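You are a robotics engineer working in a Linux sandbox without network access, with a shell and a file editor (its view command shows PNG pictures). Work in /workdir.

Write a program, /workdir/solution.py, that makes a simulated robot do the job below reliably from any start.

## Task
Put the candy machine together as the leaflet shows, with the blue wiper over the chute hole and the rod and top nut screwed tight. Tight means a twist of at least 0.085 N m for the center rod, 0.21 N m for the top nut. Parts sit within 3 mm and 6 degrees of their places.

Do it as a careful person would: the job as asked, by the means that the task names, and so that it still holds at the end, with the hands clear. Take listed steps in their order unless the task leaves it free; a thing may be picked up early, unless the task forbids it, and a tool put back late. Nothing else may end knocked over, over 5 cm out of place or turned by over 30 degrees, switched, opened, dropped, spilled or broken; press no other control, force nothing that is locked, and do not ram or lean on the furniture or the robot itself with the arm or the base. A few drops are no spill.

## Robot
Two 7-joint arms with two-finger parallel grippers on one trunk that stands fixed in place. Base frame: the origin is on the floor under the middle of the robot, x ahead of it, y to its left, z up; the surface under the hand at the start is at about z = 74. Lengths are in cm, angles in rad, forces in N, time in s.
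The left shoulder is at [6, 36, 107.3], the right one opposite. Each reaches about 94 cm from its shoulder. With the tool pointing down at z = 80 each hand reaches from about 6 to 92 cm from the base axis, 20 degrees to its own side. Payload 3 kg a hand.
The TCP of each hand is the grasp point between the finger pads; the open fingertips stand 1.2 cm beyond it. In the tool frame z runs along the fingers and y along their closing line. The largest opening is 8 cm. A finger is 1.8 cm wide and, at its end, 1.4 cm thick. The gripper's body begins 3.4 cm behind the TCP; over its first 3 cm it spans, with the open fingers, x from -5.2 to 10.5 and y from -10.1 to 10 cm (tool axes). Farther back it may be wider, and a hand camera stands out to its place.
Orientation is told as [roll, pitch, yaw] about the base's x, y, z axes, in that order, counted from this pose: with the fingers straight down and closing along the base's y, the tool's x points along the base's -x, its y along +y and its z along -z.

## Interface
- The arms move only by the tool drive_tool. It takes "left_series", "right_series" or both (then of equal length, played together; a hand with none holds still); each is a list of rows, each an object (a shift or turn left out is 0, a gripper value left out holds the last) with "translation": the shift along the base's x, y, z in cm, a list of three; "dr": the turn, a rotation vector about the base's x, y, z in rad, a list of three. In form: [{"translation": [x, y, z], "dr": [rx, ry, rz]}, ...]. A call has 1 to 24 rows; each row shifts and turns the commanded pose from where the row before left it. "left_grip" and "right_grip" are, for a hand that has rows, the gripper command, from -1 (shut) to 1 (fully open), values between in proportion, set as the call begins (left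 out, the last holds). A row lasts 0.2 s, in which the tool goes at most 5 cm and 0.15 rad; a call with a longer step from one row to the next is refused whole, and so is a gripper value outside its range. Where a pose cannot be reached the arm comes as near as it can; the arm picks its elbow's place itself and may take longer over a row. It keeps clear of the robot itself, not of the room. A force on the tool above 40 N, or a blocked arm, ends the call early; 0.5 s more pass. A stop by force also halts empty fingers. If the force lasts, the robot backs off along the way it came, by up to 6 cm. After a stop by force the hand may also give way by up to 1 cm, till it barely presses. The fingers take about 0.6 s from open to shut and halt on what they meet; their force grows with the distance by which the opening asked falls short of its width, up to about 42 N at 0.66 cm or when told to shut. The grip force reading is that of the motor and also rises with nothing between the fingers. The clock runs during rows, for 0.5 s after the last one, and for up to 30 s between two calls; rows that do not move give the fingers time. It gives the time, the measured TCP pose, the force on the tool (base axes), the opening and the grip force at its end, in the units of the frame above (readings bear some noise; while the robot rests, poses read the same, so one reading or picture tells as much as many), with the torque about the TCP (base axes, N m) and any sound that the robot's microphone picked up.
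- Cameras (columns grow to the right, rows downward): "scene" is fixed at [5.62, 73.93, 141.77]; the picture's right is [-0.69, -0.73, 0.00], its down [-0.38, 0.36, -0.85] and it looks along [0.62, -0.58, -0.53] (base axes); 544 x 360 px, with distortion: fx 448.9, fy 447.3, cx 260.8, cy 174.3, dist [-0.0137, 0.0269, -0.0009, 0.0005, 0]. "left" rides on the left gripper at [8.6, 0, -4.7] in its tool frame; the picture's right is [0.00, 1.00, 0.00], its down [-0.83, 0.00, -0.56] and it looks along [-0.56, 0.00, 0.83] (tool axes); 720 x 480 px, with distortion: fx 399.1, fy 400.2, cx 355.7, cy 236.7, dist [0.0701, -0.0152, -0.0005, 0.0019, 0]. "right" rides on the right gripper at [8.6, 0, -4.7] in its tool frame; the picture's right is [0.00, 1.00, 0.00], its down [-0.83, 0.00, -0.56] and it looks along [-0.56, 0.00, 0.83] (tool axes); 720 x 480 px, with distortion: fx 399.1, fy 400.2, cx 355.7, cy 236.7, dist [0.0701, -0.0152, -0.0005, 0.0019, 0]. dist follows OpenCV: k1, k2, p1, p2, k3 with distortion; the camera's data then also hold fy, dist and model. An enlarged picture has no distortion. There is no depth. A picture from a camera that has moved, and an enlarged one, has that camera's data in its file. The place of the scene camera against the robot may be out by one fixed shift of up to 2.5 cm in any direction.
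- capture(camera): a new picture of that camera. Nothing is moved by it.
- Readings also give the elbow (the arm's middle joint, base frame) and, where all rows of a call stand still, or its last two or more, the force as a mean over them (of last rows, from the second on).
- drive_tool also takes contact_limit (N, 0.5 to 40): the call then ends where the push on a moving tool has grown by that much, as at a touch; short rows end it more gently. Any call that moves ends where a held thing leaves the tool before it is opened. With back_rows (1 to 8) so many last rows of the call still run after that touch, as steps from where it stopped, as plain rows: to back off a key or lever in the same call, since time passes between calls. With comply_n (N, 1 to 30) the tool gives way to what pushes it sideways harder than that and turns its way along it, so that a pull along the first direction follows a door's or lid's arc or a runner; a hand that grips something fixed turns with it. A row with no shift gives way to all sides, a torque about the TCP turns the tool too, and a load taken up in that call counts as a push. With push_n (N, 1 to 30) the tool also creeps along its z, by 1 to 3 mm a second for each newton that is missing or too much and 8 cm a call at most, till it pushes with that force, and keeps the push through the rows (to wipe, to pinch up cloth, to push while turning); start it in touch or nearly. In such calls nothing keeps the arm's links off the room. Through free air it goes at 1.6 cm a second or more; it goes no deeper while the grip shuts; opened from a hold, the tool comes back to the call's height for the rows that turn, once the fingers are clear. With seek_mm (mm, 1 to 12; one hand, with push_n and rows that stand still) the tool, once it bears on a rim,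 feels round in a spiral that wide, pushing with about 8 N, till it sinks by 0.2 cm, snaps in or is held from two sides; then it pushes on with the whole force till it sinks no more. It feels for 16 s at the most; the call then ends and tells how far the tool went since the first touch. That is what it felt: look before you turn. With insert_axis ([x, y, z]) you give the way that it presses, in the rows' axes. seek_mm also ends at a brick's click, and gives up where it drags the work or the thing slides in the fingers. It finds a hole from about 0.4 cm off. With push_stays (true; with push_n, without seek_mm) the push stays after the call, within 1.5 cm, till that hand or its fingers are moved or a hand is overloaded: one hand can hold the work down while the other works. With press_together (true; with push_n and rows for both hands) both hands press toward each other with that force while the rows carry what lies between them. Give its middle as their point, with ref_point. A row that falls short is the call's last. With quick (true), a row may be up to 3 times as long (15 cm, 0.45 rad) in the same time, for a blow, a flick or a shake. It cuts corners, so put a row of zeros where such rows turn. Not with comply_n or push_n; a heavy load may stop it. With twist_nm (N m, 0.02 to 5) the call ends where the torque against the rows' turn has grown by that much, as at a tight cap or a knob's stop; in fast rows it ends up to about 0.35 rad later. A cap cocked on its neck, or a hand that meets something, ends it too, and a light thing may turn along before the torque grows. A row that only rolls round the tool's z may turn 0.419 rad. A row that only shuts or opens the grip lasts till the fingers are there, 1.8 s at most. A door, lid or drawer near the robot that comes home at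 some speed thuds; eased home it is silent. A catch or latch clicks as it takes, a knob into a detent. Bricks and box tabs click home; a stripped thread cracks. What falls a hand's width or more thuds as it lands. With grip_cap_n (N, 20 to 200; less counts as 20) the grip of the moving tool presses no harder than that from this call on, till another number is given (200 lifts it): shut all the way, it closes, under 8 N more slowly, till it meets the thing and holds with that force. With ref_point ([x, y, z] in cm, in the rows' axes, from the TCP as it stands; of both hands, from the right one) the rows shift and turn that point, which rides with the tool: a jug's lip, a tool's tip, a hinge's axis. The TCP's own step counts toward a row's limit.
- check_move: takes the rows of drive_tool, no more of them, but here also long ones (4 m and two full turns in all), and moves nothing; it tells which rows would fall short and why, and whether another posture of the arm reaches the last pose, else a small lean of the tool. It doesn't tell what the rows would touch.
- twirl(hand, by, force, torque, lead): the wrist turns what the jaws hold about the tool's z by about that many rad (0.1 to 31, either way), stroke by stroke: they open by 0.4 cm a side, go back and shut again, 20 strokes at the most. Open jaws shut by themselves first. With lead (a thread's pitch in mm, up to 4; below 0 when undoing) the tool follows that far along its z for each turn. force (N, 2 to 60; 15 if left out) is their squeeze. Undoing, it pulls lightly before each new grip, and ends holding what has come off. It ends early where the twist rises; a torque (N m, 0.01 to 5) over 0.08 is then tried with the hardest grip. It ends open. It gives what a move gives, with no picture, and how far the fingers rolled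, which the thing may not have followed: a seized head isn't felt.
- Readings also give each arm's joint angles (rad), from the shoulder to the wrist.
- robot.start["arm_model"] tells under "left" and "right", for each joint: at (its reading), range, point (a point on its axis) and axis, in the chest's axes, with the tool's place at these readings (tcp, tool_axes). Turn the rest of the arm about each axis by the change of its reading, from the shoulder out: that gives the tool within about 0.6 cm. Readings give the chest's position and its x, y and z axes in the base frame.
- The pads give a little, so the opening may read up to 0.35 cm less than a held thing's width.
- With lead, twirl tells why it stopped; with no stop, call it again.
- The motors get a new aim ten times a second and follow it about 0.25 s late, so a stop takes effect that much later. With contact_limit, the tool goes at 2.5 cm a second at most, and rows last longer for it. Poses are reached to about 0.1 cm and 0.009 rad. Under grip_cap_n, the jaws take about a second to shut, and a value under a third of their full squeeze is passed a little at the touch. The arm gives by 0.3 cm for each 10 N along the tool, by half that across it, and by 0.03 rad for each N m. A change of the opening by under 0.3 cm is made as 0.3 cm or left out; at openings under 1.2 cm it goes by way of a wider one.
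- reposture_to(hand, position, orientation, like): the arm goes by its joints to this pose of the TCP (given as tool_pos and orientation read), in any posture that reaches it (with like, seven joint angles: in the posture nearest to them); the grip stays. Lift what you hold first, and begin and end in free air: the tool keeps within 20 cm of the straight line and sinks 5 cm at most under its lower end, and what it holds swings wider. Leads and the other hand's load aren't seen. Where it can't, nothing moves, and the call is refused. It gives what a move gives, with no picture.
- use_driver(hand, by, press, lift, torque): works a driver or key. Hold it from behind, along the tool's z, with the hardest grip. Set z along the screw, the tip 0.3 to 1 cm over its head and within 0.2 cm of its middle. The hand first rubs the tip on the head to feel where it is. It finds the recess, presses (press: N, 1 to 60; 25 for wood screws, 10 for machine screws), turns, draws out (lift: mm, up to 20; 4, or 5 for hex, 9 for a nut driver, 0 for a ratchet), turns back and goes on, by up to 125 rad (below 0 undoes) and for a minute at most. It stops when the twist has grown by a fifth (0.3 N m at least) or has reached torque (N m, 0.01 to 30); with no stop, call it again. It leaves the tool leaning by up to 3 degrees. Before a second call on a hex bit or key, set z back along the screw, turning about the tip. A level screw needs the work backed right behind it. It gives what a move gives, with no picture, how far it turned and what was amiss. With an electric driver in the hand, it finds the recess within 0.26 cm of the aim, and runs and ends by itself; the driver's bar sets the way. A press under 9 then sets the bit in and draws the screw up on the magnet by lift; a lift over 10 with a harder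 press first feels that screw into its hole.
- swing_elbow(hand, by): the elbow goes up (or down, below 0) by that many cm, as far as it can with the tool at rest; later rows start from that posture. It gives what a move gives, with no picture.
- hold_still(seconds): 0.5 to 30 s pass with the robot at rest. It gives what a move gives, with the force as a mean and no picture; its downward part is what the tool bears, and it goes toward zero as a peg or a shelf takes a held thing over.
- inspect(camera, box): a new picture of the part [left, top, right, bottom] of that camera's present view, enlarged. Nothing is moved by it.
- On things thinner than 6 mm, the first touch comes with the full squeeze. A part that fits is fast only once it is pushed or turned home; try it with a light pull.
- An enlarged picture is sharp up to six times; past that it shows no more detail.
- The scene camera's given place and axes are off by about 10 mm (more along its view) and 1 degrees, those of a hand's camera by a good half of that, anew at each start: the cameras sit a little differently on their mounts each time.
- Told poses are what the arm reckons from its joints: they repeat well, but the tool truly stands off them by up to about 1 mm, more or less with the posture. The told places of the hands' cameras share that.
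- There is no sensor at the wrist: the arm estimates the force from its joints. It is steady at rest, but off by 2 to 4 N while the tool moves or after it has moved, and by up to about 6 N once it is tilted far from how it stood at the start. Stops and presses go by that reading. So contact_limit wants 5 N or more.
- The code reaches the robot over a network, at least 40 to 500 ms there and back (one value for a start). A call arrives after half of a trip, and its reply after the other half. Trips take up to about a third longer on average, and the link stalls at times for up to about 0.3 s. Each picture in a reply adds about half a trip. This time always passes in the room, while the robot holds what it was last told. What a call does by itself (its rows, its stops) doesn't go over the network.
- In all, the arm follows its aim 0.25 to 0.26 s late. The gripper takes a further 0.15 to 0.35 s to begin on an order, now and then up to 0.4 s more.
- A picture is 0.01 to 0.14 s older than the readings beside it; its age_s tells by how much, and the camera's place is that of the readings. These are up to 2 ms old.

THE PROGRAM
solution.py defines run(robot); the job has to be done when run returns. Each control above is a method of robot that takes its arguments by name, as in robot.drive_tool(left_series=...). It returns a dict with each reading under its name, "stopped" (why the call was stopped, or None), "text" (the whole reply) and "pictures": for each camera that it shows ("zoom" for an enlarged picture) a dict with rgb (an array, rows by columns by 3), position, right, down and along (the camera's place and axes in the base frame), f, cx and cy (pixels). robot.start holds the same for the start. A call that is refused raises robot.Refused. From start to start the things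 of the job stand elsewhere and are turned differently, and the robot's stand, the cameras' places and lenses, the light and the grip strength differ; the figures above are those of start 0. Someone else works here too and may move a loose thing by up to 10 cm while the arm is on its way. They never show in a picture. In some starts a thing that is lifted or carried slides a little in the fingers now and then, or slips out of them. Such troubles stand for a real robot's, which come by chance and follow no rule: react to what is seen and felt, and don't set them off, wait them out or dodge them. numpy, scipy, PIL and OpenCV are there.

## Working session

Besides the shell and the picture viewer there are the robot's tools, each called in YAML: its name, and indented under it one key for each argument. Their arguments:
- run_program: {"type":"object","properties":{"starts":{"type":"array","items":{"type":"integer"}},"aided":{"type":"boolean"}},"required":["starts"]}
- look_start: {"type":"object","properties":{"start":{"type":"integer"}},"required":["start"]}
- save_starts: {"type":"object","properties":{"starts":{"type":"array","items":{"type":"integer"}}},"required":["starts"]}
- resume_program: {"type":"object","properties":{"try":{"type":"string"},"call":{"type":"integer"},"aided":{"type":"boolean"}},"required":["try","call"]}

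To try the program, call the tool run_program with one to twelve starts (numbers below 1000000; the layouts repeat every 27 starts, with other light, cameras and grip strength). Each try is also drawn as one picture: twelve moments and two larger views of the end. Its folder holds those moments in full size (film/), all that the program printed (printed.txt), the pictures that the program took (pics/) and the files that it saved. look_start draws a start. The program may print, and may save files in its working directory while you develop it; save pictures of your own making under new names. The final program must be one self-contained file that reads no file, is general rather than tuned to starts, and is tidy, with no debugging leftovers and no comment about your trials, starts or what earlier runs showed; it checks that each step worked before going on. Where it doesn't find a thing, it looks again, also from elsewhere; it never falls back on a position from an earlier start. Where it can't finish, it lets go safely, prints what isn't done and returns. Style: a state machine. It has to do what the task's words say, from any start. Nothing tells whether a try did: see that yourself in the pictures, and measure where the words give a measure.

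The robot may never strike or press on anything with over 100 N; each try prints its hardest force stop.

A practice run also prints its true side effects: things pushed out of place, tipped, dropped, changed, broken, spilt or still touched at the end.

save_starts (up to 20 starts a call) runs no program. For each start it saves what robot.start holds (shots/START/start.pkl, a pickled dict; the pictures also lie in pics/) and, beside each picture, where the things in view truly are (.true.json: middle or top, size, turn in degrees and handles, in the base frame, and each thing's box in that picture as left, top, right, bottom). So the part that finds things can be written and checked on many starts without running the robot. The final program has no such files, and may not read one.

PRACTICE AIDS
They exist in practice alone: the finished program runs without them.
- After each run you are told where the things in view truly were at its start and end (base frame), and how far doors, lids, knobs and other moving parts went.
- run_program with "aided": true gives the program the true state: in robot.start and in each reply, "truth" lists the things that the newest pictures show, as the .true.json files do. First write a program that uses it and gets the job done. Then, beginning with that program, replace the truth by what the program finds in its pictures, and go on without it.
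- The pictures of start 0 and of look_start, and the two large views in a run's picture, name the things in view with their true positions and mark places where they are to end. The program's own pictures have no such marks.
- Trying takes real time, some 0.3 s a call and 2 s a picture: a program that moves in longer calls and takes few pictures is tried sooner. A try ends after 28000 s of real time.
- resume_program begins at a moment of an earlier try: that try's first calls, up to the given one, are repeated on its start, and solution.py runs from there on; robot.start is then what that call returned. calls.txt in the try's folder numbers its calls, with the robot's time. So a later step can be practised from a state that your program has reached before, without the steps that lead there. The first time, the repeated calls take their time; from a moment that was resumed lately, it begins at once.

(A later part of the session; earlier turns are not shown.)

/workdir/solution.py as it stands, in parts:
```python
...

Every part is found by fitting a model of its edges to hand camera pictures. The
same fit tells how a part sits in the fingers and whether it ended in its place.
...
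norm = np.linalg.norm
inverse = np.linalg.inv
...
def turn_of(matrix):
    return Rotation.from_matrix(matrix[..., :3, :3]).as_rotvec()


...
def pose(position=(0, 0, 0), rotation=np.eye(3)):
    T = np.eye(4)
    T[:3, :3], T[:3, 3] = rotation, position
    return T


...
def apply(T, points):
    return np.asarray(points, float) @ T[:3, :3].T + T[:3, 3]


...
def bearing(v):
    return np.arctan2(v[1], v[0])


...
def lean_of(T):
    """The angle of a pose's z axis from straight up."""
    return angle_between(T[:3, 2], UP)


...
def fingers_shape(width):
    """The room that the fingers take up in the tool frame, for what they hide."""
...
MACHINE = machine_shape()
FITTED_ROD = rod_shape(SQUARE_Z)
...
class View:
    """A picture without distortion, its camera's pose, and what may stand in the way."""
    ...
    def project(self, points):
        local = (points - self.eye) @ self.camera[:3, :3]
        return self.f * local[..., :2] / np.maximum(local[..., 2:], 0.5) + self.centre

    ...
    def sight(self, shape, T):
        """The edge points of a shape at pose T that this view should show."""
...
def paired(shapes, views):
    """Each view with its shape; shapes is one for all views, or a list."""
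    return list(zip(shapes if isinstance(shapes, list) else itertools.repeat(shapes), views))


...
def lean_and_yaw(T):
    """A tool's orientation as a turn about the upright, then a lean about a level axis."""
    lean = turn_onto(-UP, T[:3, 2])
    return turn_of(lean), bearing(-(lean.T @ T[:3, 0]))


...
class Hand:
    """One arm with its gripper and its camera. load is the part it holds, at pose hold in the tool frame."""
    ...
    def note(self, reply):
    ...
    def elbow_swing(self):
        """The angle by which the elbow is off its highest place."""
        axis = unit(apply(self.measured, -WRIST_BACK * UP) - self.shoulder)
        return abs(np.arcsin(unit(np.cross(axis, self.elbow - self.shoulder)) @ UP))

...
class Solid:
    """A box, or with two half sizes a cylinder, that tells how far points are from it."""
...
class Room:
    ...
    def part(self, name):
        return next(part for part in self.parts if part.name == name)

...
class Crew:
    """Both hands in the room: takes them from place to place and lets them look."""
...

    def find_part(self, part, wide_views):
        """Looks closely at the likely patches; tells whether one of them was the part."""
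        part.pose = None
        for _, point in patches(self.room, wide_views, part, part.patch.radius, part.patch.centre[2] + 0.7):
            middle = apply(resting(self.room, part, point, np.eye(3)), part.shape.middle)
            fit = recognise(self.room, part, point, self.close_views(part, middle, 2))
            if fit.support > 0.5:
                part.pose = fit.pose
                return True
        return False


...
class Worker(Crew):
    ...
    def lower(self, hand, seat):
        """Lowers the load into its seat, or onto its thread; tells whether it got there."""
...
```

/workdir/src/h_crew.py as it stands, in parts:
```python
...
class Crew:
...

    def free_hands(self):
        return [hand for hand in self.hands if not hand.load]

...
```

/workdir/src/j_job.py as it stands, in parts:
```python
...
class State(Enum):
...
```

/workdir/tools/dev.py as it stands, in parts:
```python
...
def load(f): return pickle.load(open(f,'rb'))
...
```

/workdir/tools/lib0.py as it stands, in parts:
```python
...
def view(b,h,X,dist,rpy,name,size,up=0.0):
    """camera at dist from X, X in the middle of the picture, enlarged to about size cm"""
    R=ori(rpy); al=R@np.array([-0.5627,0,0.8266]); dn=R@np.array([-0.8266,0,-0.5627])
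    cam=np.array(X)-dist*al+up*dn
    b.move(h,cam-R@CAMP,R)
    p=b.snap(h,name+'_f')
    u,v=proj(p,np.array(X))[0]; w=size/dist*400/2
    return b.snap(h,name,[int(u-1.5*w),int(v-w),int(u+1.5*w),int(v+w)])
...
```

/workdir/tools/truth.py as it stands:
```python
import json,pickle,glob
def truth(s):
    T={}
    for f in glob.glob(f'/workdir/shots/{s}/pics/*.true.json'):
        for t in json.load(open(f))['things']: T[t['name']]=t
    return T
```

```bash
cd /workdir; cat src/j_job.py; cat exp/common.py; cat tools/build.sh tools/resume.sh tools/py; cat tools/dev.py
```

```text
# ---------------------------------------------------------------- the job

TRIES = 6


class State(Enum):
    PREPARE = auto()
    SURVEY = auto()
    CHOOSE = auto()
    FIND = auto()
    BRING_OUT = auto()
    SET_DOWN = auto()
    PICK = auto()
    FIT = auto()
    SCREW = auto()
    CHECK = auto()
    RECOVER = auto()
    FINISH = auto()
    END = auto()


class Job:
    """The state machine. Each state is a method that does one step, checks it and gives the next state."""

    def __init__(self, robot):
        self.robot = robot
        self.worker = Worker(robot)
        self.room = self.worker.room
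        self.part = self.hand = self.last_seen = None
        self.failures = Counter()

    def run(self, state=State.PREPARE):
        while state is not State.END:
            try:
                state = getattr(self, state.name.lower())()
            except (Trouble, self.robot.Refused) as trouble:
                print(f'{state.name.lower()}: {trouble}')
                self.failures[self.part] += 1
                state = State.RECOVER if self.failures[self.part] <= TRIES else State.FINISH

    def prepare(self):
        worker = self.worker
        for hand in worker.hands:
            hand.move(shifted(hand.pose, max(worker.home(hand)[2, 3] - 2 - hand.pose[2, 3], 0) * UP))
            hand.move(worker.home(hand))
            if hand.calibrate() < 0.5:
                raise Trouble(f'the {hand.side} camera does not show its fingers')
            hand.set_width(WIDEST)
        return State.SURVEY

    def survey(self):
        self.worker.find_machine()
        self.worker.survey()
        return State.CHOOSE

    def shut_in(self, part):
        """Whether no grasp will suit a part when its turn comes."""
        return (part.pose is not None and self.failures[part] < 2
                and not plan_grasps(self.worker.hands, self.room.before(part), part))

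    def choose(self):
        waiting = [part for part in self.room.parts if not part.done()]
        if not waiting:
            return State.FINISH
        part = self.part = waiting[0]
        if part.pose is None:
            return State.FIND
        if part.placed:
            return State.SCREW
        if part.name == 'globe':
            for later in filter(self.shut_in, waiting[1:]):
                self.part = later
                return State.BRING_OUT
        return State.PICK

    def find(self):
        self.worker.find_again(self.part, self.last_seen)
        self.last_seen = None
        return State.CHOOSE

    def bring_out(self):
        """Gets a part out of a place or a pose from which it cannot go straight to its seat."""
        worker, part = self.worker, self.part
        from_below = part.grip_now() is part.under
        self.hand = worker.pick(part, plan_any_grasps(worker.hands, self.room, part))
        if from_below:
            self.hand = worker.pass_over(self.hand)
        return State.SET_DOWN

    def set_down(self):
        worker, part = self.worker, self.part
        worker.set_down(self.hand)
        middle = part.middle()
        fit = recognise(self.room, part, apply(part.pose, part.patch.centre), worker.close_views(part, middle, 2))
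        if fit.support < 0.55:
            raise Trouble(f'the {part.name} is not where it was set down')
        part.pose = fit.pose
        return State.CHOOSE

    def pick(self):
        grasps = plan_grasps(self.worker.hands, self.room, self.part)
        if not grasps:
            return State.BRING_OUT
        self.hand = self.worker.pick(self.part, grasps)
        return State.FIT

    def fit(self):
        worker, hand, part = self.worker, self.hand, self.part
        seat = worker.carry(hand)
        for height in part.stops:
            worker.aim(hand, seat, height)
        if not worker.lower(hand, seat):
            raise Trouble(f'the {part.name} does not go down into its seat')
        worker.let_go(hand)
        return State.CHECK

    def screw(self):
        self.hand = self.worker.screw(self.part)
        if not self.part.tight:
            raise Trouble(f'the {self.part.name} does not get tight')
        return State.CHECK

    def check(self):
        part = self.part
        aside, above, angle = self.worker.seat_error(self.hand, part)
        to_go = part.thread.length if part.thread and not part.tight else 0.0
        if aside > 0.28 or above > to_go + 0.25 or angle > rad(5):
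            part.tight = False
            raise Trouble(f'the {part.name} is {aside:.2f} cm beside its seat, {above:.2f} cm above it and {np.degrees(angle):.0f} degrees off')
        part.placed = True
        if part.name == 'gear':
            wheel = self.room.part('wheel')
            wheel.seat = pose(wheel.seat[:3, 3]) @ spin(bearing((inverse(self.room.machine) @ part.pose)[:3, 0]))
        return State.CHOOSE

    def recover(self):
        """Backs off, finds the base again and takes up the step anew."""
        worker, part = self.worker, self.part
        for hand in worker.hands:
            worker.withdraw(hand)
        if part is None:
            return State.SURVEY if all(hand.mount is not NOMINAL_MOUNT for hand in worker.hands) else State.PREPARE
        self.hand = next((hand for hand in worker.hands if hand.load), None)
        if self.hand:
            worker.find_machine()
            return State.FIT if self.failures[part] % 2 and not self.hand.load.under else State.SET_DOWN
        if part.placed:
            return State.CHOOSE
        if part.pose is not None:
            self.last_seen, part.pose = part.middle(), None
        return State.FIND

    def finish(self):
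        """Puts down what is still held, takes the hands away and tells what is not done."""
        worker = self.worker
        for step in (worker.withdraw, lambda hand: hand.load and worker.set_down(hand), worker.park):
            for hand in worker.hands:
                try:
                    step(hand)
                except (Trouble, self.robot.Refused) as trouble:
                    print(f'finish: {trouble}')
        for part in self.room.parts:
            if not part.done():
                print(f'not done: the {part.name} is not {"screwed tight" if part.placed else "in its place"}')
        return State.END


def run(robot):
    Job(robot).run()

import pickle, time, functools, traceback
np.set_printoptions(precision=3,suppress=True,linewidth=200)
_n=[0]; LOG=open('log.txt','w'); _depth=[0]; _room=[None]
def log(*a): print(*a,file=LOG,flush=True)
def keep(name,view,items=(),gamma=0.7):
    im=(255*(view.rgb[:,:,::-1]/255.)**gamma).astype(np.uint8).copy()
    for k,(shape,T) in enumerate(items):
        for u,v in view.project(apply(T,view.sight(shape,T).points)): cv2.circle(im,(int(u*16),int(v*16)),20,[(0,255,0),(255,0,255),(255,255,0),(0,255,255)][k%4],-1,cv2.LINE_AA,4)
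    cv2.imwrite(f'k{view.n:03d}_{name}.jpg',im)
def show(T): return f"{T[:3,3].round(3)} lean {np.degrees(lean_of(T)):.1f}@{np.degrees(bearing(T[:3,2])):.0f} yaw {np.degrees(bearing(T[:3,0])):.1f}"
def aimed(hand,X,dist,yaw,slant):
    R=tool_pose([0,0,0],yaw,CAMERA_SLANT-slant); C=R@hand.mount
    return pose(np.array(X)-dist*C[:3,2]-C[:3,3])@R
def _name(shape):
    if isinstance(shape,list): shape=shape[0]
    if shape is MACHINE: return 'machine'
    if shape is FITTED_ROD: return 'fittedrod'
    for p in _room[0].parts:
        if p.shape is shape: return p.name
    return 'other'
_look=Hand.look
def look(self,point=None,size=None,screens=()):
    v=_look(self,point,size,screens); _n[0]+=1; v.n=_n[0]
    pickle.dump(dict(png=cv2.imencode('.png',v.rgb)[1],wide=point is None,f=v.f,cx=v.centre[0],cy=v.centre[1],camera=v.camera,tool=self.measured,width=self.width,side=self.side,
        screens=[(_name(s),T) for s,T in screens],machine=_room[0].machine,poses={p.name:p.pose for p in _room[0].parts},point=point),open(f'v{v.n:03d}.pkl','wb'))
    return v
Hand.look=look
def _fitlog(fn,isrec=False):
    @functools.wraps(fn)
    def w(*a,**k):
        _depth[0]+=1; t=time.process_time()
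        try: fit=fn(*a,**k)
        finally: _depth[0]-=1
        if _depth[0]==0:
            shapes,guess,views=(a[1].shape,None,a[3]) if isrec else a[:3]
            if hasattr(views[0],'n'):
                d='' if guess is None or np.ndim(guess)!=2 else f'd {(fit.pose-guess)[:3,3].round(3)} r {np.degrees(turn_of(fit.pose@inverse(guess))).round(1)}'
                log(f'  {fn.__name__} {_name(shapes)} v{[v.n for v in views]} s={fit.support:.2f} {show(fit.pose)} {d} ({time.process_time()-t:.1f}s)')
                pickle.dump(dict(name=_name(shapes),fn=fn.__name__,guess=a[2] if isrec else guess,fit=fit.pose,support=fit.support,views=[v.n for v in views]),open(f'f{views[-1].n:03d}_{fn.__name__}.pkl','wb'))
                for s,v in paired(shapes,views): keep(_name(s),v,[(s,fit.pose)])
        return fit
    return w
refine=_fitlog(refine); search=_fitlog(search); recognise=_fitlog(recognise,True); search_among=_fitlog(search_among)
_drive=Hand.drive; _own=Hand.own_move
def _state(h): return f"t={h.reply['t']:.0f} at {h.measured[:3,3].round(2)} w={h.width:.2f} g={h.reply[h.side+'_grip_force']:.0f} F={h.force.round(1)} M={h.torque.round(2)}"
def drive(self,path,**k):
    r=_drive(self,path,**k)
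    extra=[l for l in self.reply['text'].split('\n') if l and not l.startswith(('left','right','chest','t:','stopped'))]
    log(f'    {self.side[0]} drive{len(path)} {" ".join(f"{a}={b}" for a,b in k.items())} {_state(self)} off {(self.measured-path[-1])[:3,3].round(2)}',(r or '')[:160].replace('the force on the tool changed by as much as was asked','TOUCH').split('; the commanded')[0],extra or '') if len(path) else 0
    return r
def own_move(self,control,**k):
    r=_own(self,control,**k); log(f'    {self.side[0]} {control} {k} {_state(self)} stopped={r["stopped"]} |',[l for l in r['text'].split('\n') if not l.startswith(('left','right','chest','t:'))]); return r
Hand.drive=drive; Hand.own_move=own_move
def _steplog(cls,name):
    fn=getattr(cls,name)
    def w(self,*a,**k):
        _room[0]=self.room; log(name,*[x.name for x in a if isinstance(x,Part)])
        try: return fn(self,*a,**k)
        except Trouble as e: log('  TROUBLE in',name,e); raise
    setattr(cls,name,w)
for _c in (Crew,Worker):
    for _m in list(vars(_c)):
        if callable(vars(_c)[_m]) and _m not in ('__init__','home','park','go','take_turn','go_to_best','face','put_machine','held_pose','tool_for','close_views','sight_load','sight_machine','tool_over','clasp'): _steplog(_c,_m)
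_go=Crew.go
def go(self,hand,target):
    r=_go(self,hand,target); ly=lean_and_yaw(target)
    log(f'    {hand.side[0]} go {r} {target[:3,3].round(1)} lean {np.degrees(norm(ly[0])):.0f} yaw {np.degrees(ly[1]):.0f} off {norm((hand.measured-target)[:3,3]):.2f} swing {np.degrees(hand.elbow_swing()):.0f} j={hand.joints.round(1)}'); return r
Crew.go=go
def begin(robot):
    c=Worker(robot); _room[0]=c.room
    for h in c.hands:
        h.move(shifted(h.pose,UP*max(0,110-h.pose[2,3]))); h.move(c.home(h))
        s=h.calibrate(); h.set_width(8); log(h.side,'cal',round(s,2),h.mount[:3,3])
    c.find_machine()
    return c
def survey(c,names=('wiper','lid','globe','dish','wheel','gear','rod','nut')):
    V=c.sweep(); c.find_leaflet(V); c.room.bounds=table_bounds(c.room,V); log(c.room.bounds)
    for n in names: c.find_part(c.room.part(n),V)
def save_state(c,name):
    pickle.dump(dict(machine=c.room.machine,leaflet=[(inverse(s.into),s.half) for s in c.room.leaflet],bounds=c.room.bounds,parts={p.name:(p.pose,p.placed,p.seat) for p in c.room.parts},mounts=[h.mount for h in c.hands],lens=[h.lens for h in c.hands],shoulder=[h.shoulder for h in c.hands],
       frame=c.room.frame,loads=[(h.load and h.load.name,h.hold) for h in c.hands]),open(name+'.state','wb')); log('STATE',name,'t',c.hands[0].reply['t'],c.hands[1].reply['t'])
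def resume(robot):
    import base64
    S=pickle.loads(base64.b64decode(STATE)); c=Worker.__new__(Worker); c.robot=robot; c.room=Room(); _room[0]=c.room; c.hands=[]
    r=robot.hold_still(seconds=0.5)
    for k,side in enumerate(('left','right')):
        h=Hand.__new__(Hand); h.robot=robot; h.side=side; h.shoulder=S['shoulder'][k]; h.mount=S['mounts'][k]; h.lens=S['lens'][k]; h.middle_yaw=rad(-45 if k==0 else 45); h.note(r); h.pose=h.measured; c.hands.append(h)
    c.room.machine=S['machine']; c.room.bounds=S['bounds']
    c.room.leaflet=[block(T,*np.c_[-half,half].ravel()) for T,half in S['leaflet']]
    for p in c.room.parts: p.pose,p.placed,p.seat=S['parts'][p.name]
    c.room.frame=S.get('frame',S['machine'])
    for h,(name,hold) in zip(c.hands,S.get('loads',[(None,None)]*2)): h.load=name and c.room.part(name); h.hold=hold
    return c
#!/bin/bash
# build.sh [experiment.py] : solution.py from src (without z_*.py if an experiment is given)
cd /workdir
if [ -n "$1" ]; then cat $(ls src/*.py) exp/common.py "$1" > solution.py; else cat src/*.py > solution.py; fi
python -m py_compile solution.py && wc -l solution.py
#!/bin/bash
cd /workdir; tools/build.sh $1; echo "STATE='$(base64 -w0 $2)'" >> solution.py
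#!/bin/bash
PYTHONPATH=$PYTHONPATH:/workdir/tools exec python "$@"
import glob, pickle, sys, time
sys.path.insert(0,'/workdir/tools')
for _f in sorted(glob.glob('/workdir/src/*.py')): exec(compile(open(_f).read(),_f,'exec'))
from sheet import sheet
np.set_printoptions(precision=3,suppress=True,linewidth=200)
def load(f): return pickle.load(open(f,'rb'))
def draw(view,items,gamma=0.7):
    im=(255*(view.rgb[:,:,::-1]/255.)**gamma).astype(np.uint8).copy()
    for k,(shape,T) in enumerate(items):
        for u,v in view.project(apply(T,view.sight(shape,T).points)): cv2.circle(im,(int(u*16),int(v*16)),22,[(0,255,0),(255,0,255),(255,255,0),(0,255,255)][k%4],-1,cv2.LINE_AA,4)
    return im
def shapefit(make,p0,groups,reaches=(0.3,0.15,0.08,0.05,0.04),fixed=(),slack=(0.1,0.002),poseprior=(1,1,1,1,1,1),verbose=True):
    """groups: list of [T, [views], (extra args)]; each view gets its own small slack"""
    names=[k for k in p0 if k not in fixed]; p=dict(p0)
    Ts=[g[0].copy() for g in groups]; V=[(gi,v) for gi,g in enumerate(groups) for v in g[1]]
    D=[np.zeros(6) for _ in V]
    from scipy.spatial import cKDTree
    for reach in reaches:
        mk=lambda q,v:(make(q,v.width) if hasattr(v,'width') and make.__code__.co_argcount>1 else make(q))
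        M=[]; cache={}
        for vi,(gi,v) in enumerate(V):
            key=getattr(v,'width',0) if make.__code__.co_argcount>1 else 0
            if key not in cache: cache[key]=(mk(p,v),[mk({**p,k:p[k]+1e-4},v) for k in names])
            sh,ds=cache[key]
            T=nudged(Ts[gi],D[vi],sh.middle); s=v.sight(sh,T)
            if not len(s.points): continue
            eye=apply(inverse(T),v.eye); allp=sh.edges(eye)[0]; idx=cKDTree(allp).query(s.points)[1]
            dP=[]
            for d in ds:
                q=d.edges(eye)[0]
                dP.append((q[idx]-allp[idx])/1e-4 if len(q)==len(allp) else (q[cKDTree(q).query(s.points)[1]]-s.points)/1e-4*0)
            W=apply(T,s.points); px,n=picture_normals(v,W,s.tangents@T[:3,:3].T)
            span=max(3,reach*v.scale(apply(T,sh.middle))); off,st=v.edges_near(px,n,span)
            sl=np.stack([((v.project(W+1e-3*d)-px)*n).sum(1) for d in np.eye(3)],1)/1e-3
            Jp=np.c_[sl,np.cross(W-apply(T,sh.middle),sl)]
            J=np.zeros((len(W),len(names)+6*len(Ts)+6*len(V)))
            for i in range(len(names)): J[:,i]=(dP[i]@T[:3,:3].T*sl).sum(1)
            o=len(names); J[:,o+6*gi:o+6*gi+6]=Jp; o+=6*len(Ts); J[:,o+6*vi:o+6*vi+6]=Jp
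            M.append((J,off,st,span))
        x=np.zeros(M[0][0].shape[1])
        pr=np.r_[np.full(len(names),1/0.3),np.tile(1/np.array(poseprior,float),len(Ts)),np.tile(np.r_[[1/slack[0]]*3,[1/slack[1]]*3]*3,len(V))]
        x0=np.r_[np.zeros(len(x)-6*len(V)),-np.concatenate(D)]
        for w in (0.7,0.5,0.35,0.25,0.18,0.18):
            A=[np.diag(pr)];b=[pr*x0]
            for J,off,st,span in M:
                g=off-(J@x)[:,None]; ww=st/(1+(g/(w*span))**2)**2; k=np.arange(len(g)),ww.argmax(1); ww=np.sqrt(ww[k])/(w*span)
                A.append(J*ww[:,None]); b.append(off[k]*ww)
            A=np.concatenate(A); x=np.linalg.lstsq(A,np.concatenate(b),rcond=None)[0]
        for i,k in enumerate(names): p[k]+=x[i]
        o=len(names)
        for gi in range(len(Ts)): Ts[gi]=nudged(Ts[gi],x[o+6*gi:o+6*gi+6],sh.middle)
        o+=6*len(Ts)
        for vi in range(len(V)): D[vi]=D[vi]+x[o+6*vi:o+6*vi+6]
    sd=np.sqrt(np.diag(np.linalg.inv(A.T@A)))
    if verbose: print(' '.join(f'{k}={p[k]:.3f}({sd[i]:.3f})' for i,k in enumerate(names)))
    return p,Ts,[(v,mk(p,v),nudged(Ts[gi],D[vi],sh.middle)) for vi,(gi,v) in enumerate(V)],np.array(D)
MOUNT0=NOMINAL_MOUNT
from truth import truth
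NAMES=dict(gear='drive gear',wheel='portion wheel',wiper='wiper',rod='center rod',globe='globe',lid='globe lid',nut='top nut',dish='catch dish')
class FakeRobot:
    def __init__(s,n): s.start=load(f'/workdir/shots/{n}/start.pkl')
def true_room(n):
    T=truth(n); room=Room()
    b=T.get('candy machine base',dict(centre=[70.8,5.2,80.5],yaw=-90)); yaw=rad(b['yaw']-90)
    room.machine=pose(np.r_[b['centre'][:2],74]-3.2*heading(yaw))@spin(yaw)
    room.frame=room.machine
    L=T.get('candy machine leaflet'); y=apply(inverse(room.machine),L['centre'])[1] if L else 0; room.bounds=(-31,22,-55,65)
    room.put_leaflet(room.machine@pose([-10.9,y,0]),21.3 if L else 24)
    for p in room.parts:
        t=T[NAMES[p.name]]; p.pose=pose(np.array(t['centre'])-p.shape.middle)@spin(rad(t['yaw']))
        if p.name=='wiper': p.pose=p.pose@spin(-np.pi/2)@pose([-1.55,0,0])
    return room
def sview(f):
    d=load(f); v=View(d,d['camera'],[(fingers_shape(d['width']),d['tool']),(MACHINE,d['machine'])]); v.d=d
    v.filled=cv2.morphologyEx((v.rgb.sum(-1)>0).astype(np.float32),cv2.MORPH_CLOSE,np.ones((5,5),np.uint8)); return v
def vload(run,n):
    d=load(f'{run}/v{n:03d}.pkl'); d['rgb']=cv2.imdecode(d['png'],1); room=Room(); sh={p.name:p.shape for p in room.parts}; sh['machine']=MACHINE
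    v=View(d,d['camera'],[(fingers_shape(d['width']),d['tool'])]+[(sh[k],T) for k,T in d['screens']]); v.d=d
    if d['wide']: v.filled=cv2.morphologyEx((v.rgb.sum(-1)>0).astype(np.float32),cv2.MORPH_CLOSE,np.ones((5,5),np.uint8))
    return v
def show(T): return f"{T[:3,3].round(3)} lean {np.degrees(lean_of(T)):.1f}@{np.degrees(bearing(T[:3,2])):.0f} yaw {np.degrees(bearing(T[:3,0])):.1f}"
def state_crew(f,n):
    """offline Worker from a saved state; n = layout for the start's data"""
    S=load(f); c=Worker(FakeRobot(n)); room=c.room
    for k,h in enumerate(c.hands): h.mount=S['mounts'][k]; h.shoulder=S['shoulder'][k]; h.pose=h.measured=c.home(h)
    room.machine=S['machine']; room.frame=S.get('frame',S['machine']); room.bounds=S['bounds']
    room.leaflet=[block(T,*np.c_[-half,half].ravel()) for T,half in S['leaflet']]
    for p in room.parts: p.pose,p.placed,p.seat=S['parts'][p.name]
    for h,(name,hold) in zip(c.hands,S.get('loads',[(None,None)]*2)): h.load=name and room.part(name); h.hold=hold
    return c
```

```bash
cd /workdir; head -12 runs/017_start14/calls.txt; tail -5 runs/017_start14/calls.txt; ls runs/017_start14 | head -30; cat exp/e8.py | head -40; du -sh runs; df -h . | tail -1
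```

```text
1 1.0 s drive_tool
2 2.8 s drive_tool
3 3.5 s drive_tool
4 4.5 s hold_still
5 4.6 s inspect
6 4.7 s inspect
7 6.3 s drive_tool
8 7.3 s hold_still
9 7.4 s inspect
10 8.6 s drive_tool
11 9.6 s hold_still
12 9.7 s inspect
566 982.4 s drive_tool
567 984.4 s drive_tool
568 985.5 s drive_tool
569 986.6 s hold_still
570 986.6 s inspect
calls.txt
f001_refine.pkl
f002_refine.pkl
f003_refine.pkl
f004_search.pkl
f005_search.pkl
f007_refine.pkl
f008_search.pkl
f010_refine.pkl
f011_refine.pkl
f012_refine.pkl
f013_search.pkl
f014_search.pkl
f016_refine.pkl
f017_refine.pkl
f018_refine.pkl
f019_search.pkl
f020_search.pkl
f022_refine.pkl
f023_refine.pkl
f024_refine.pkl
f025_refine.pkl
f026_refine.pkl
f027_search.pkl
film
film.png
globe_hover.state
globe_set.state
k001_rod.jpg
k002_rod.jpg
def about(c,axis_point,angle,n,drop=0):
    h=c.hand
    return [pose(axis_point-UP*drop*k/n)@spin(angle*k/n)@pose(-axis_point)@h.pose for k in range(1,n+1)]
def tr(c):
    r=c.robot.capture(camera='left')
    T=r['truth']; T=T['things'] if isinstance(T,dict) and 'things' in T else T
    if isinstance(T,dict): T=[t for v in T.values() for t in (v['things'] if isinstance(v,dict) else v)]
    return [(t['name'][:12],t['yaw'],t['centre']) for t in T if t['name'] in ('center rod','candy machine base')]
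def turnby(c,angle,step,**k):
    h=c.hand; y0=lean_and_yaw(h.measured)[1]; j=h.joints[6]; r=_drive(h,about(c,h.pose[:3,3],angle,int(np.ceil(abs(angle)/step))),**k)
    log(f'turn {angle} step {step} {k} -> {h.joints[6]-j:.2f} Mz={h.torque[2]:.2f} F={h.force.round(1)}',(r or '')[:90])
def run(robot):
    c=resume(robot); p=c.room.part('rod'); h=c.hand; T0=h.pose
    try: log(tr(c))
    except Exception as e: log(e, str(robot.capture(camera='left')['truth'])[:600]); return
    h.set_width(2.6)
    for step in (0.4,0.13):
        for tw in (0.03,0.05,0.08):
            h.move(T0@spin(-1.5)); turnby(c,-2.5,step,twist_nm=tw)
    T1=tool_pose(T0[:3,3],rad(-20+60),rad(-15))
    for tw in (0.04,0.06,0.08,0.11):
        h.move(T1); turnby(c,-2.1,0.13,twist_nm=tw)
    h.move(T0); h.set_width(0,grip_cap_n=200); turnby(c,1.5,0.1); h.set_width(2.3); log(tr(c))
    for tw in (0.05,0.05,0.085,0.085,0.12,0.12,0.16,0.2,0.3):
        h.move(T0@spin(-1.2)); h.set_width(0,grip_cap_n=200); turnby(c,-1.2 if tw>0.05 else -2.3,0.05 if tw>0.05 else 0.1,twist_nm=tw); h.set_width(2.3); log(tr(c))
    for tw in (0.05,0.085,0.12,0.16,0.2):
        h.move(T0); h.set_width(0,grip_cap_n=200); turnby(c,0.7,0.04,twist_nm=tw); h.set_width(2.3); log(tr(c))
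639M	runs
/dev/vda        252G  2.1G   80G   3% /
```

```bash
cd /workdir; cp exp/common.py exp/common_old.py
cat > exp/common.py <<'EOF'

import pickle, time, functools, traceback, base64, zlib
np.set_printoptions(precision=3,suppress=True,linewidth=200)
_n=[0]; LOG=open('log.txt','w'); _depth=[0]; _room=[None]; _calls=[0]; _now=[0.0]; STATE=None
def log(*a): print(*a,file=LOG,flush=True)
class Counting:
    def __init__(s,robot): s._r=robot; s.start=robot.start; s.Refused=robot.Refused
    def __getattr__(s,k):
        f=getattr(s._r,k)
        def w(**a):
            _calls[0]+=1
            try: r=f(**a)
            except s.Refused as e: log('    REFUSED',k,e); raise
            _now[0]=r.get('t',_now[0])
            snd=[l for l in r['text'].split('\n') if 'sound' in l.lower() or 'heard' in l.lower()]
            if snd: log('    SOUND',snd)
            return r
        return w
def keep(name,view,items=(),gamma=0.7):
    im=(255*(view.rgb[:,:,::-1]/255.)**gamma).astype(np.uint8).copy()
    for k,(shape,T) in enumerate(items):
        for u,v in view.project(apply(T,view.sight(shape,T).points)): cv2.circle(im,(int(u*16),int(v*16)),20,[(0,255,0),(255,0,255),(255,255,0),(0,255,255)][k%4],-1,cv2.LINE_AA,4)
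    cv2.imwrite(f'k{view.n:03d}_{name}.jpg',im)
def show(T): return f"{T[:3,3].round(3)} lean {np.degrees(lean_of(T)):.1f}@{np.degrees(bearing(T[:3,2])):.0f} yaw {np.degrees(bearing(T[:3,0])):.1f}"
def _name(shape):
    if isinstance(shape,list): shape=shape[-1]
    if shape is MACHINE: return 'machine'
    if shape is FITTED_ROD: return 'fittedrod'
    for p in _room[0].parts:
        if p.shape is shape: return p.name
    return 'other'
def _vdump(v): return dict(png=cv2.imencode('.png',v.rgb)[1],f=v.f,cx=v.centre[0],cy=v.centre[1],camera=v.camera,**v.info)
def _vload(d,room):
    d=dict(d,rgb=cv2.imdecode(d['png'],1)); sh={p.name:p.shape for p in room.parts}; sh['machine']=MACHINE
    v=View(d,d['camera'],[(fingers_shape(d['width']),d['tool'])]+[(sh[k],T) for k,T in d['screens']])
    v.info={k:d[k] for k in ('wide','tool','width','side','screens','machine','poses','point','n')}; v.n=d['n']
    if d['wide']: v.filled=cv2.morphologyEx((v.rgb.sum(-1)>0).astype(np.float32),cv2.MORPH_CLOSE,np.ones((5,5),np.uint8))
    return v
_look=Hand.look
def look(self,point=None,size=None,screens=()):
    v=_look(self,point,size,screens); _n[0]+=1; v.n=_n[0]
    v.info=dict(wide=point is None,tool=self.measured,width=self.width,side=self.side,n=v.n,
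        screens=[(_name(s),T) for s,T in screens],machine=_room[0].machine,poses={p.name:p.pose for p in _room[0].parts},point=point)
    pickle.dump(_vdump(v),open(f'v{v.n:03d}.pkl','wb'))
    return v
Hand.look=look
def _fitlog(fn,isrec=False):
    @functools.wraps(fn)
    def w(*a,**k):
        _depth[0]+=1; t=time.process_time()
        try: fit=fn(*a,**k)
        finally: _depth[0]-=1
        if _depth[0]==0:
            shapes,guess,views=(a[1].shape,None,a[3]) if isrec else a[:3]
            if hasattr(views[0],'n'):
                d='' if guess is None or np.ndim(guess)!=2 else f'd {(fit.pose-guess)[:3,3].round(3)} r {np.degrees(turn_of(fit.pose@inverse(guess))).round(1)}'
                log(f'  {fn.__name__} {_name(shapes)} v{[v.n for v in views]} s={fit.support:.2f} {show(fit.pose)} {d} ({time.process_time()-t:.1f}s)')
                pickle.dump(dict(name=_name(shapes),fn=fn.__name__,guess=a[2] if isrec else guess,fit=fit.pose,support=fit.support,views=[v.n for v in views]),open(f'f{views[-1].n:03d}_{fn.__name__}.pkl','wb'))
                for s,v in paired(shapes,views): keep(_name(s),v,[(s,fit.pose)])
        return fit
    return w
refine=_fitlog(refine); search=_fitlog(search); recognise=_fitlog(recognise,True); search_among=_fitlog(search_among)
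_drive=Hand.drive; _own=Hand.own_move
def _state(h): return f"c{_calls[0]} t={h.reply['t']:.0f} at {h.measured[:3,3].round(2)} w={h.width:.2f} g={h.reply[h.side+'_grip_force']:.0f} F={h.force.round(1)} M={h.torque.round(2)}"
def drive(self,path,**k):
    r=_drive(self,path,**k)
    extra=[l for l in self.reply['text'].split('\n') if l and not l.startswith(('left','right','chest','t:','stopped'))]
    log(f'    {self.side[0]} drive{len(path)} {" ".join(f"{a}={b}" for a,b in k.items())} {_state(self)} off {(self.measured-path[-1])[:3,3].round(2)}',('STOP '+r if r else '')[:160].replace('the force on the tool changed by as much as was asked','TOUCH').split('; the commanded')[0],extra or '') if len(path) else 0
    return r
def own_move(self,control,**k):
    r=_own(self,control,**k); log(f'    {self.side[0]} {control} {k} {_state(self)} stopped={r["stopped"]} |',[l for l in r['text'].split('\n') if not l.startswith(('left','right','chest','t:'))]); return r
Hand.drive=drive; Hand.own_move=own_move
def _steplog(cls,name):
    fn=getattr(cls,name)
    def w(self,*a,**k):
        log(' >',name,*[x.name for x in a if isinstance(x,Part)])
        r=fn(self,*a,**k)
        if name=='seat_error': log('  SEAT',a[1].name,np.round(r,3))
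        return r
    setattr(cls,name,w)
for _c in (Crew,Worker):
    for _m in list(vars(_c)):
        if callable(vars(_c)[_m]) and _m not in ('__init__','other','free_hands','wide_view','home','park','go','go_to_best','face','put_machine','close_views','sight_load','sight_machine','tool_over','clasp'): _steplog(_c,_m)
_go=Crew.go
def go(self,hand,target):
    r=_go(self,hand,target); ly=lean_and_yaw(target)
    log(f'    {hand.side[0]} go {r} {target[:3,3].round(1)} lean {np.degrees(norm(ly[0])):.0f} yaw {np.degrees(ly[1]):.0f} off {norm((hand.measured-target)[:3,3]):.2f} swing {np.degrees(hand.elbow_swing()):.0f} j={hand.joints.round(1)}'); return r
Crew.go=go
_cal=Hand.calibrate
def calibrate(self):
    s=_cal(self); log('  cal',self.side,round(s,2),self.mount[:3,3]); return s
Hand.calibrate=calibrate
def _plain(x,job):
    if isinstance(x,Part): return ('@part',x.name)
    if isinstance(x,Hand): return ('@hand',x.side)
    if isinstance(x,View): return ('@view',x.n)
    if isinstance(x,Solid): return ('@solid',vars(x))
    if isinstance(x,State): return ('@state',x.name)
    if isinstance(x,Counter): return ('@counter',[(_plain(k,job),v) for k,v in x.items()])
    if isinstance(x,Option): return ('@option',[_plain(y,job) for y in x])
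    if type(x) in (list,tuple): return type(x)(_plain(y,job) for y in x)
    return x
def _rich(x,job,views):
    if type(x) is tuple and x and isinstance(x[0],str) and x[0].startswith('@'):
        k,v=x
        if k=='@part': return job.room.part(v)
        if k=='@hand': return job.worker.hands[v=='right']
        if k=='@view': return _vload(views[v],job.room)
        if k=='@state': return State[v]
        if k=='@counter': return Counter({_rich(a,job,views):b for a,b in v})
        if k=='@option': return Option(*[_rich(y,job,views) for y in v])
        if k=='@solid': s=Solid.__new__(Solid); vars(s).update(v); return s
    if type(x) in (list,tuple): return type(x)(_rich(y,job,views) for y in x)
    return x
_SKIP=('robot','worker','room','hands','parts','reply','shape','patch','grip','thread','under','drums','stops','gate','name','turns')
def _objs(job): return [job,job.worker,job.room,*job.worker.hands,*job.room.parts]
def save_state(job,state):
    S=dict(state=state,calls=_calls[0],n=_n[0],objs=[{k:_plain(v,job) for k,v in vars(o).items() if k not in _SKIP} for o in _objs(job)],views=[v.n for v in job.worker.overview])
    pickle.dump(S,open(f's{_calls[0]:04d}_{state.lower()}_{job.part.name if job.part else ""}.state','wb'))
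def _statelog(name):
    fn=getattr(Job,name)
    def w(self):
        _room[0]=self.room; save_state(self,name.upper())
        log(f'== {name.upper()} {self.part.name if self.part else ""} call {_calls[0]} t={_now[0]:.0f}')
        try: return fn(self)
        except (Trouble,self.robot.Refused) as e: log('!! TROUBLE',e); raise
        except Exception: log(traceback.format_exc()); raise
    setattr(Job,name,w)
for _s in State:
    if _s is not State.END: _statelog(_s.name.lower())
def resume(robot):
    S=pickle.loads(zlib.decompress(base64.b64decode(STATE)))
    real=robot.start; robot.start=S['start']; job=Job(robot); _room[0]=job.room
    for o,d in zip(_objs(job),S['objs']): vars(o).update({k:_rich(v,job,S['views']) for k,v in d.items()})
    _calls[0]=S['calls']; _n[0]=S['n']
    r=robot.hold_still(seconds=0.5)
    for h in job.worker.hands: h.note(r)
    return job,State[S['state']]
def run(robot):
    robot=Counting(robot)
    if STATE is None:
        s=robot.start; pickle.dump({k:v for k,v in s.items() if k not in('pictures','truth')}|dict(pictures={c:{k:v for k,v in p.items() if k!='rgb'} for c,p in s['pictures'].items()}),open('start.state','wb'))
        Job(robot).run()
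    else:
        job,state=resume(robot); pickle.dump(robot.start,open('start.state','wb')); job.run(state)
    log('END t',_now[0],'calls',_calls[0])
EOF
: > exp/full.py
cat > tools/resume.sh <<'EOF'
#!/bin/bash
# resume.sh exp/X.py runs/R/sNNNN_x.state : solution.py that goes on from that state
cd /workdir; tools/build.sh $1
python - "$2" >> solution.py <<'PY'
import pickle,sys,os,zlib,base64,glob
f=sys.argv[1]; d=os.path.dirname(f); S=pickle.load(open(f,'rb')); S['start']=pickle.load(open(d+'/start.state','rb'))
def find(n):
    c=[d+f'/v{n:03d}.pkl']+sorted(glob.glob(f'runs/*_{d.split("_")[-1]}/v{n:03d}.pkl'))[::-1]
    return pickle.load(open(next(x for x in c if os.path.exists(x)),'rb'))
S['views']={n:find(n) for n in S['views']}
print("STATE='%s'"%base64.b64encode(zlib.compress(pickle.dumps(S))).decode()); print('resume call',S['calls'],file=sys.stderr)
PY
EOF
tools/build.sh exp/full.py; cat /tmp/t2.py
```

```text
2086 solution.py
from dev import *
for n in range(27):
    room=true_room(n); hands=[Hand(FakeRobot(n),s) for s in ('left','right')]; out=[]
    for p in room.parts:
        G=plan_grasps(hands,room,p)
        if G:
            g=G[0]; H=inverse(p.pose)@g.tool; out.append(f"{p.name[:3]} {g.hand.side[0]}{np.degrees(np.arcsin(H[2,0])):3.0f} {g.cost:4.1f}")
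        else: out.append(p.name[:3]+'  NONE    ')
        p.pose=room.machine@p.seat; p.placed=True
        if p.name=='nut': s=plan_strokes(hands,room,p)[0]; out.append(f"{s.hand.side[0]}{np.degrees(lean_of(s.tool@pose(rotation=DOWN))):.0f}/{s.detail}")
    print('%2d'%n,'|'.join(out),flush=True)
```

run_program:
  starts: [0,1,2,6,22,9]

```text
start 0: the program ran to its end; ended at 1073 s after 671 calls; force stops 0; side effects: none; picture: runs/019_start0/film.png
truly, at the start (base frame, cm): drive gear middle [59.2, -18.5, 76.3], turned -175.0 degrees; portion wheel middle [67.2, -5.4, 76.1], turned 81.0 degrees; wiper middle [67.3, -31.2, 75.8], turned -75.0 degrees; globe middle [73.5, 50.7, 80.5], turned 146.0 degrees; globe lid middle [73.6, 23.8, 75.7], turned 106.0 degrees; catch dish middle [60.3, 25.9, 75.9], turned -144.0 degrees; center rod middle [74.1, -28.4, 80.3], turned 2.0 degrees; top nut middle [80.1, 0.3, 75.1], turned 89.0 degrees; wheel board middle [68.6, -17.6, 75.1], turned -88.0 degrees; candy machine base middle [70.8, 10.2, 80.5], turned -90.0 degrees; candy machine handle middle [74.0, 3.4, 78.1], turned to -720.0 degrees (shut -720.0, open 720.0); globe board middle [67.5, 38.5, 74.4], turned -92.0 degrees
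truly, at the end (base frame, cm): drive gear middle [74.0, 10.1, 82.4], turned -30.0 degrees; portion wheel middle [74.0, 10.1, 83.0], turned -30.0 degrees; wiper middle [72.5, 10.0, 85.1], turned -89.0 degrees; globe middle [73.9, 10.1, 89.2], turned 53.0 degrees; globe lid middle [73.9, 10.1, 95.0], turned -41.0 degrees; catch dish middle [60.3, 25.9, 75.9], turned -144.0 degrees; center rod middle [74.0, 10.1, 91.5], turned 137.0 degrees; top nut middle [80.1, 0.3, 75.1], turned 89.0 degrees
truly, parts that move: candy machine handle turns from -720 (shut) to 720 (open) degrees: -720 at the start, -720 to -720 on the way, -720 at the end
check: the rod is 0.02 cm beside its seat, 0.45 cm above it and 0 degrees off
check: the rod is 0.01 cm beside its seat, 0.32 cm above it and 0 degrees off
check: the rod is 0.02 cm beside its seat, 0.34 cm above it and 0 degrees off
bring_out: no grasp suits the nut
bring_out: no grasp suits the nut
bring_out: no grasp suits the nut
bring_out: no grasp suits the nut
bring_out: no grasp suits the nut
bring_out: no grasp suits the nut
bring_out: no grasp suits the nut
not done: the nut is not in its place
not done: the dish is not in its place

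start 1: the program ran to its end; ended at 1784 s after 1087 calls; force stops 0; side effects: none; picture: runs/019_start1/film.png
truly, at the start (base frame, cm): drive gear middle [37.9, -44.6, 76.0], turned -150.0 degrees; portion wheel middle [46.9, -53.5, 76.1], turned 93.0 degrees; wiper middle [26.7, -63.3, 75.8], turned -41.0 degrees; globe middle [87.2, -8.7, 80.5], turned 85.0 degrees; globe lid middle [69.4, -18.8, 75.7], turned -92.0 degrees; catch dish middle [81.9, -26.9, 75.9], turned -79.0 degrees; center rod middle [35.4, -67.9, 80.3], turned -50.0 degrees; top nut middle [33.5, -71.7, 76.0], turned 102.0 degrees; candy machine handle middle [58.3, -46.4, 78.1], turned to -720.0 degrees (shut -720.0, open 720.0); wheel board middle [40.7, -57.0, 75.1], turned -140.0 degrees; candy machine base middle [60.8, -39.3, 80.5], turned -135.0 degrees; globe board middle [77.0, -19.7, 74.4], turned -143.0 degrees
truly, at the end (base frame, cm): portion wheel middle [63.1, -41.7, 83.0], turned -14.0 degrees; wiper middle [62.0, -40.6, 85.1], turned -135.0 degrees; globe middle [63.2, -41.6, 89.2], turned 138.0 degrees; globe lid middle [63.2, -41.7, 95.2], turned 103.0 degrees; catch dish middle [81.9, -26.9, 75.9], turned -79.0 degrees; center rod middle [63.1, -41.7, 91.9], turned -137.0 degrees; top nut middle [33.5, -71.7, 76.0], turned 102.0 degrees; candy machine handle middle [58.3, -46.5, 78.1], turned to -720.0 degrees (shut -720.0, open 720.0); candy machine base middle [60.8, -39.4, 80.5], turned -135.0 degrees; wheel board middle [40.7, -57.0, 75.1], turned -140.0 degrees
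truly, parts that move: candy machine handle turns from -720 (shut) to 720 (open) degrees: -720 at the start, -720 to -720 on the way, -720 at the end
pick: the wiper slipped out of the fingers
check: the rod is 0.03 cm beside its seat, 0.62 cm above it and 1 degrees off
check: the lid is 0.18 cm beside its seat, 0.37 cm above it and 5 degrees off
find: the lid is nowhere to be seen
find: the lid is nowhere to be seen
find: the lid is nowhere to be seen
find: the lid is nowhere to be seen
find: the lid is nowhere to be seen
find: the lid is nowhere to be seen
not done: the lid is not in its place
not done: the nut is not in its place
not done: the dish is not in its place

start 2: the program ran to its end; ended at 861 s after 553 calls; force stops 0; side effects: none; picture: runs/019_start2/film.png
truly, at the start (base frame, cm): drive gear middle [81.4, -18.1, 75.9], turned -108.0 degrees; portion wheel middle [58.2, -5.0, 75.9], turned 99.0 degrees; wiper middle [67.6, -27.1, 75.8], turned -19.0 degrees; globe middle [76.2, 49.1, 80.5], turned 115.0 degrees; globe lid middle [75.7, 28.7, 75.7], turned 142.0 degrees; catch dish middle [61.6, 30.9, 75.9], turned -98.0 degrees; center rod middle [74.8, -27.3, 80.3], turned 0.0 degrees; top nut middle [84.2, -1.5, 75.1], turned 101.0 degrees; wheel board middle [69.8, -16.3, 75.1], turned -90.0 degrees; candy machine base middle [70.8, 10.2, 80.5], turned -90.0 degrees; candy machine handle middle [74.0, 3.4, 78.1], turned to -720.0 degrees (shut -720.0, open 720.0); globe board middle [68.8, 41.0, 74.4], turned -94.0 degrees
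truly, at the end (base frame, cm): drive gear middle [74.0, 10.1, 82.4], turned -91.0 degrees; portion wheel middle [74.0, 10.1, 83.0], turned -91.0 degrees; wiper middle [72.5, 10.1, 85.1], turned -88.0 degrees; globe middle [74.1, 10.1, 89.2], turned -131.0 degrees; globe lid middle [74.1, 10.1, 95.1], turned -9.0 degrees; catch dish middle [61.6, 30.9, 75.9], turned -98.0 degrees; center rod middle [74.0, 10.2, 91.8], turned 169.0 degrees; top nut middle [84.2, -1.5, 75.1], turned 101.0 degrees
truly, parts that move: candy machine handle turns from -720 (shut) to 720 (open) degrees: -720 at the start, -720 to -720 on the way, -720 at the end
bring_out: no grasp suits the nut
bring_out: no grasp suits the nut
bring_out: no grasp suits the nut
bring_out: no grasp suits the nut
bring_out: no grasp suits the nut
bring_out: no grasp suits the nut
bring_out: no grasp suits the nut
not done: the nut is not in its place
not done: the dish is not in its place

start 6: the program ran to its end; ended at 1478 s after 976 calls; force stops 0; side effects: none; picture: runs/019_start6/film.png
truly, at the start (base frame, cm): drive gear middle [74.6, -41.9, 75.9], turned 81.0 degrees; portion wheel middle [77.2, -18.8, 76.1], turned 21.0 degrees; wiper middle [63.0, -41.5, 75.6], turned -178.0 degrees; globe middle [83.6, 32.8, 80.2], turned 166.0 degrees; globe lid middle [80.4, 15.1, 75.7], turned -75.0 degrees; catch dish middle [69.6, 12.9, 75.9], turned -103.0 degrees; center rod middle [77.7, -35.1, 80.3], turned 9.0 degrees; top nut middle [82.0, -35.2, 76.0], turned 74.0 degrees; candy machine base middle [75.8, 0.2, 80.5], turned -90.0 degrees; globe board middle [71.9, 24.6, 74.4], turned -85.0 degrees; candy machine handle middle [79.0, -6.6, 78.1], turned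 to -720.0 degrees (shut -720.0, open 720.0)
truly, at the end (base frame, cm): drive gear middle [79.4, 0.4, 82.4], turned -152.0 degrees; portion wheel middle [79.4, 0.4, 83.0], turned 149.0 degrees; wiper middle [77.8, 0.3, 85.1], turned -91.0 degrees; globe middle [79.3, 0.4, 89.2], turned 116.0 degrees; catch dish middle [67.2, 26.3, 75.9], turned 160.0 degrees; center rod middle [79.3, 0.4, 91.5], turned -164.0 degrees
truly, parts that move: candy machine handle turns from -720 (shut) to 720 (open) degrees: -720 at the start, -720 to -720 on the way, -720 at the end
check: the rod is 0.05 cm beside its seat, 0.33 cm above it and 1 degrees off
fit: the dish does not go down into its seat
recover: the base is nowhere to be seen
recover: the base is nowhere to be seen
recover: the base is nowhere to be seen
recover: the base is nowhere to be seen
recover: the base is nowhere to be seen
recover: the base is nowhere to be seen
not done: the dish is not in its place

start 22: the program ran to its end; ended at 790 s after 551 calls; force stops 0; side effects: candy knob is still touched; picture: runs/019_start22/film.png
truly, at the start (base frame, cm): drive gear middle [63.8, -23.8, 76.1], turned -7.0 degrees; portion wheel middle [76.6, -18.5, 76.1], turned 129.0 degrees; wiper middle [63.5, -41.0, 75.5], turned 121.0 degrees; globe middle [71.8, 37.8, 80.5], turned 51.0 degrees; globe lid middle [82.5, 18.6, 75.7], turned 21.0 degrees; catch dish middle [66.7, 18.1, 75.7], turned 158.0 degrees; center rod middle [79.8, -37.3, 80.3], turned 0.0 degrees; top nut middle [86.8, -45.8, 75.1], turned 82.0 degrees; candy machine base middle [75.8, 0.2, 80.5], turned -90.0 degrees; wheel board middle [74.8, -26.3, 75.1], turned -90.0 degrees; candy machine handle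 middle [79.0, -6.6, 78.1], turned to -720.0 degrees (shut -720.0, open 720.0)
truly, at the end (base frame, cm): drive gear middle [79.0, 0.2, 82.4], turned 149.0 degrees; portion wheel middle [79.1, 0.2, 83.0], turned -91.0 degrees; wiper middle [77.5, 0.2, 85.1], turned -90.0 degrees; globe middle [71.8, 37.8, 80.5], turned 51.0 degrees; globe lid middle [82.5, 18.6, 75.7], turned 21.0 degrees; catch dish middle [66.7, 18.1, 75.7], turned 158.0 degrees; center rod middle [79.0, 0.2, 91.8], turned 123.0 degrees; top nut middle [40.6, -34.2, 111.7], turned 86.0 degrees
truly, parts that move: candy machine handle turns from -720 (shut) to 720 (open) degrees: -720 at the start, -720 to -720 on the way, -720 at the end
check: the rod is 0.01 cm beside its seat, 0.41 cm above it and 0 degrees off
bring_out: the right hand was stopped on its way: stopped in row 24 (right hand): the arm was blocked; the commanded pose is now the measured one
recover: the right hand was stopped on its way: stopped in row 2 (right hand): the arm was blocked (forearm on something outside); the commanded pose is now the measured one
recover: the right hand was stopped on its way: stopped in row 2 (right hand): the arm was blocked (forearm on something outside); the commanded pose is now the measured one
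recover: the base is nowhere to be seen
recover: the base is nowhere to be seen
recover: the base is nowhere to be seen
recover: the base is nowhere to be seen
finish: no way leads to the next place
not done: the globe is not in its place
not done: the lid is not in its place
not done: the nut is not in its place
not done: the dish is not in its place

start 9: the program ran to its end; ended at 1315 s after 788 calls; force stops 0; side effects: none; picture: runs/019_start9/film.png
truly, at the start (base frame, cm): drive gear middle [58.1, -29.1, 76.1], turned 34.0 degrees; portion wheel middle [74.0, -17.5, 76.1], turned -21.0 degrees; wiper middle [69.7, -39.7, 75.8], turned -26.0 degrees; globe middle [76.1, 44.5, 80.4], turned -153.0 degrees; globe lid middle [63.0, 39.3, 75.7], turned 87.0 degrees; catch dish middle [70.3, 14.5, 75.9], turned -47.0 degrees; center rod middle [76.4, -38.0, 80.3], turned 13.0 degrees; top nut middle [71.4, -30.2, 76.0], turned -121.0 degrees; candy machine base middle [70.8, 0.2, 80.5], turned -90.0 degrees; candy machine handle middle [74.0, -6.6, 78.1], turned to -720.0 degrees (shut -720.0, open 720.0); wheel board middle [69.0, -28.4, 75.1], turned -77.0 degrees; globe board middle [71.6, 28.9, 74.4], turned -85.0 degrees
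truly, at the end (base frame, cm): portion wheel middle [74.0, 0.3, 83.0], turned -90.0 degrees; wiper middle [72.4, 0.2, 85.1], turned -90.0 degrees; globe middle [74.0, 0.2, 89.2], turned 126.0 degrees; globe lid middle [74.0, 0.2, 95.0], turned -66.0 degrees; catch dish middle [64.5, 0.2, 76.0], turned 69.0 degrees; center rod middle [73.9, 0.2, 91.5], turned 118.0 degrees; top nut middle [73.9, 0.2, 96.9], turned -69.0 degrees
truly, parts that move: candy machine handle turns from -720 (shut) to 720 (open) degrees: -720 at the start, -720 to -720 on the way, -720 at the end
check: the rod is 0.06 cm beside its seat, 0.35 cm above it and 1 degrees off
check: the rod is 0.04 cm beside its seat, 0.29 cm above it and 0 degrees off
```

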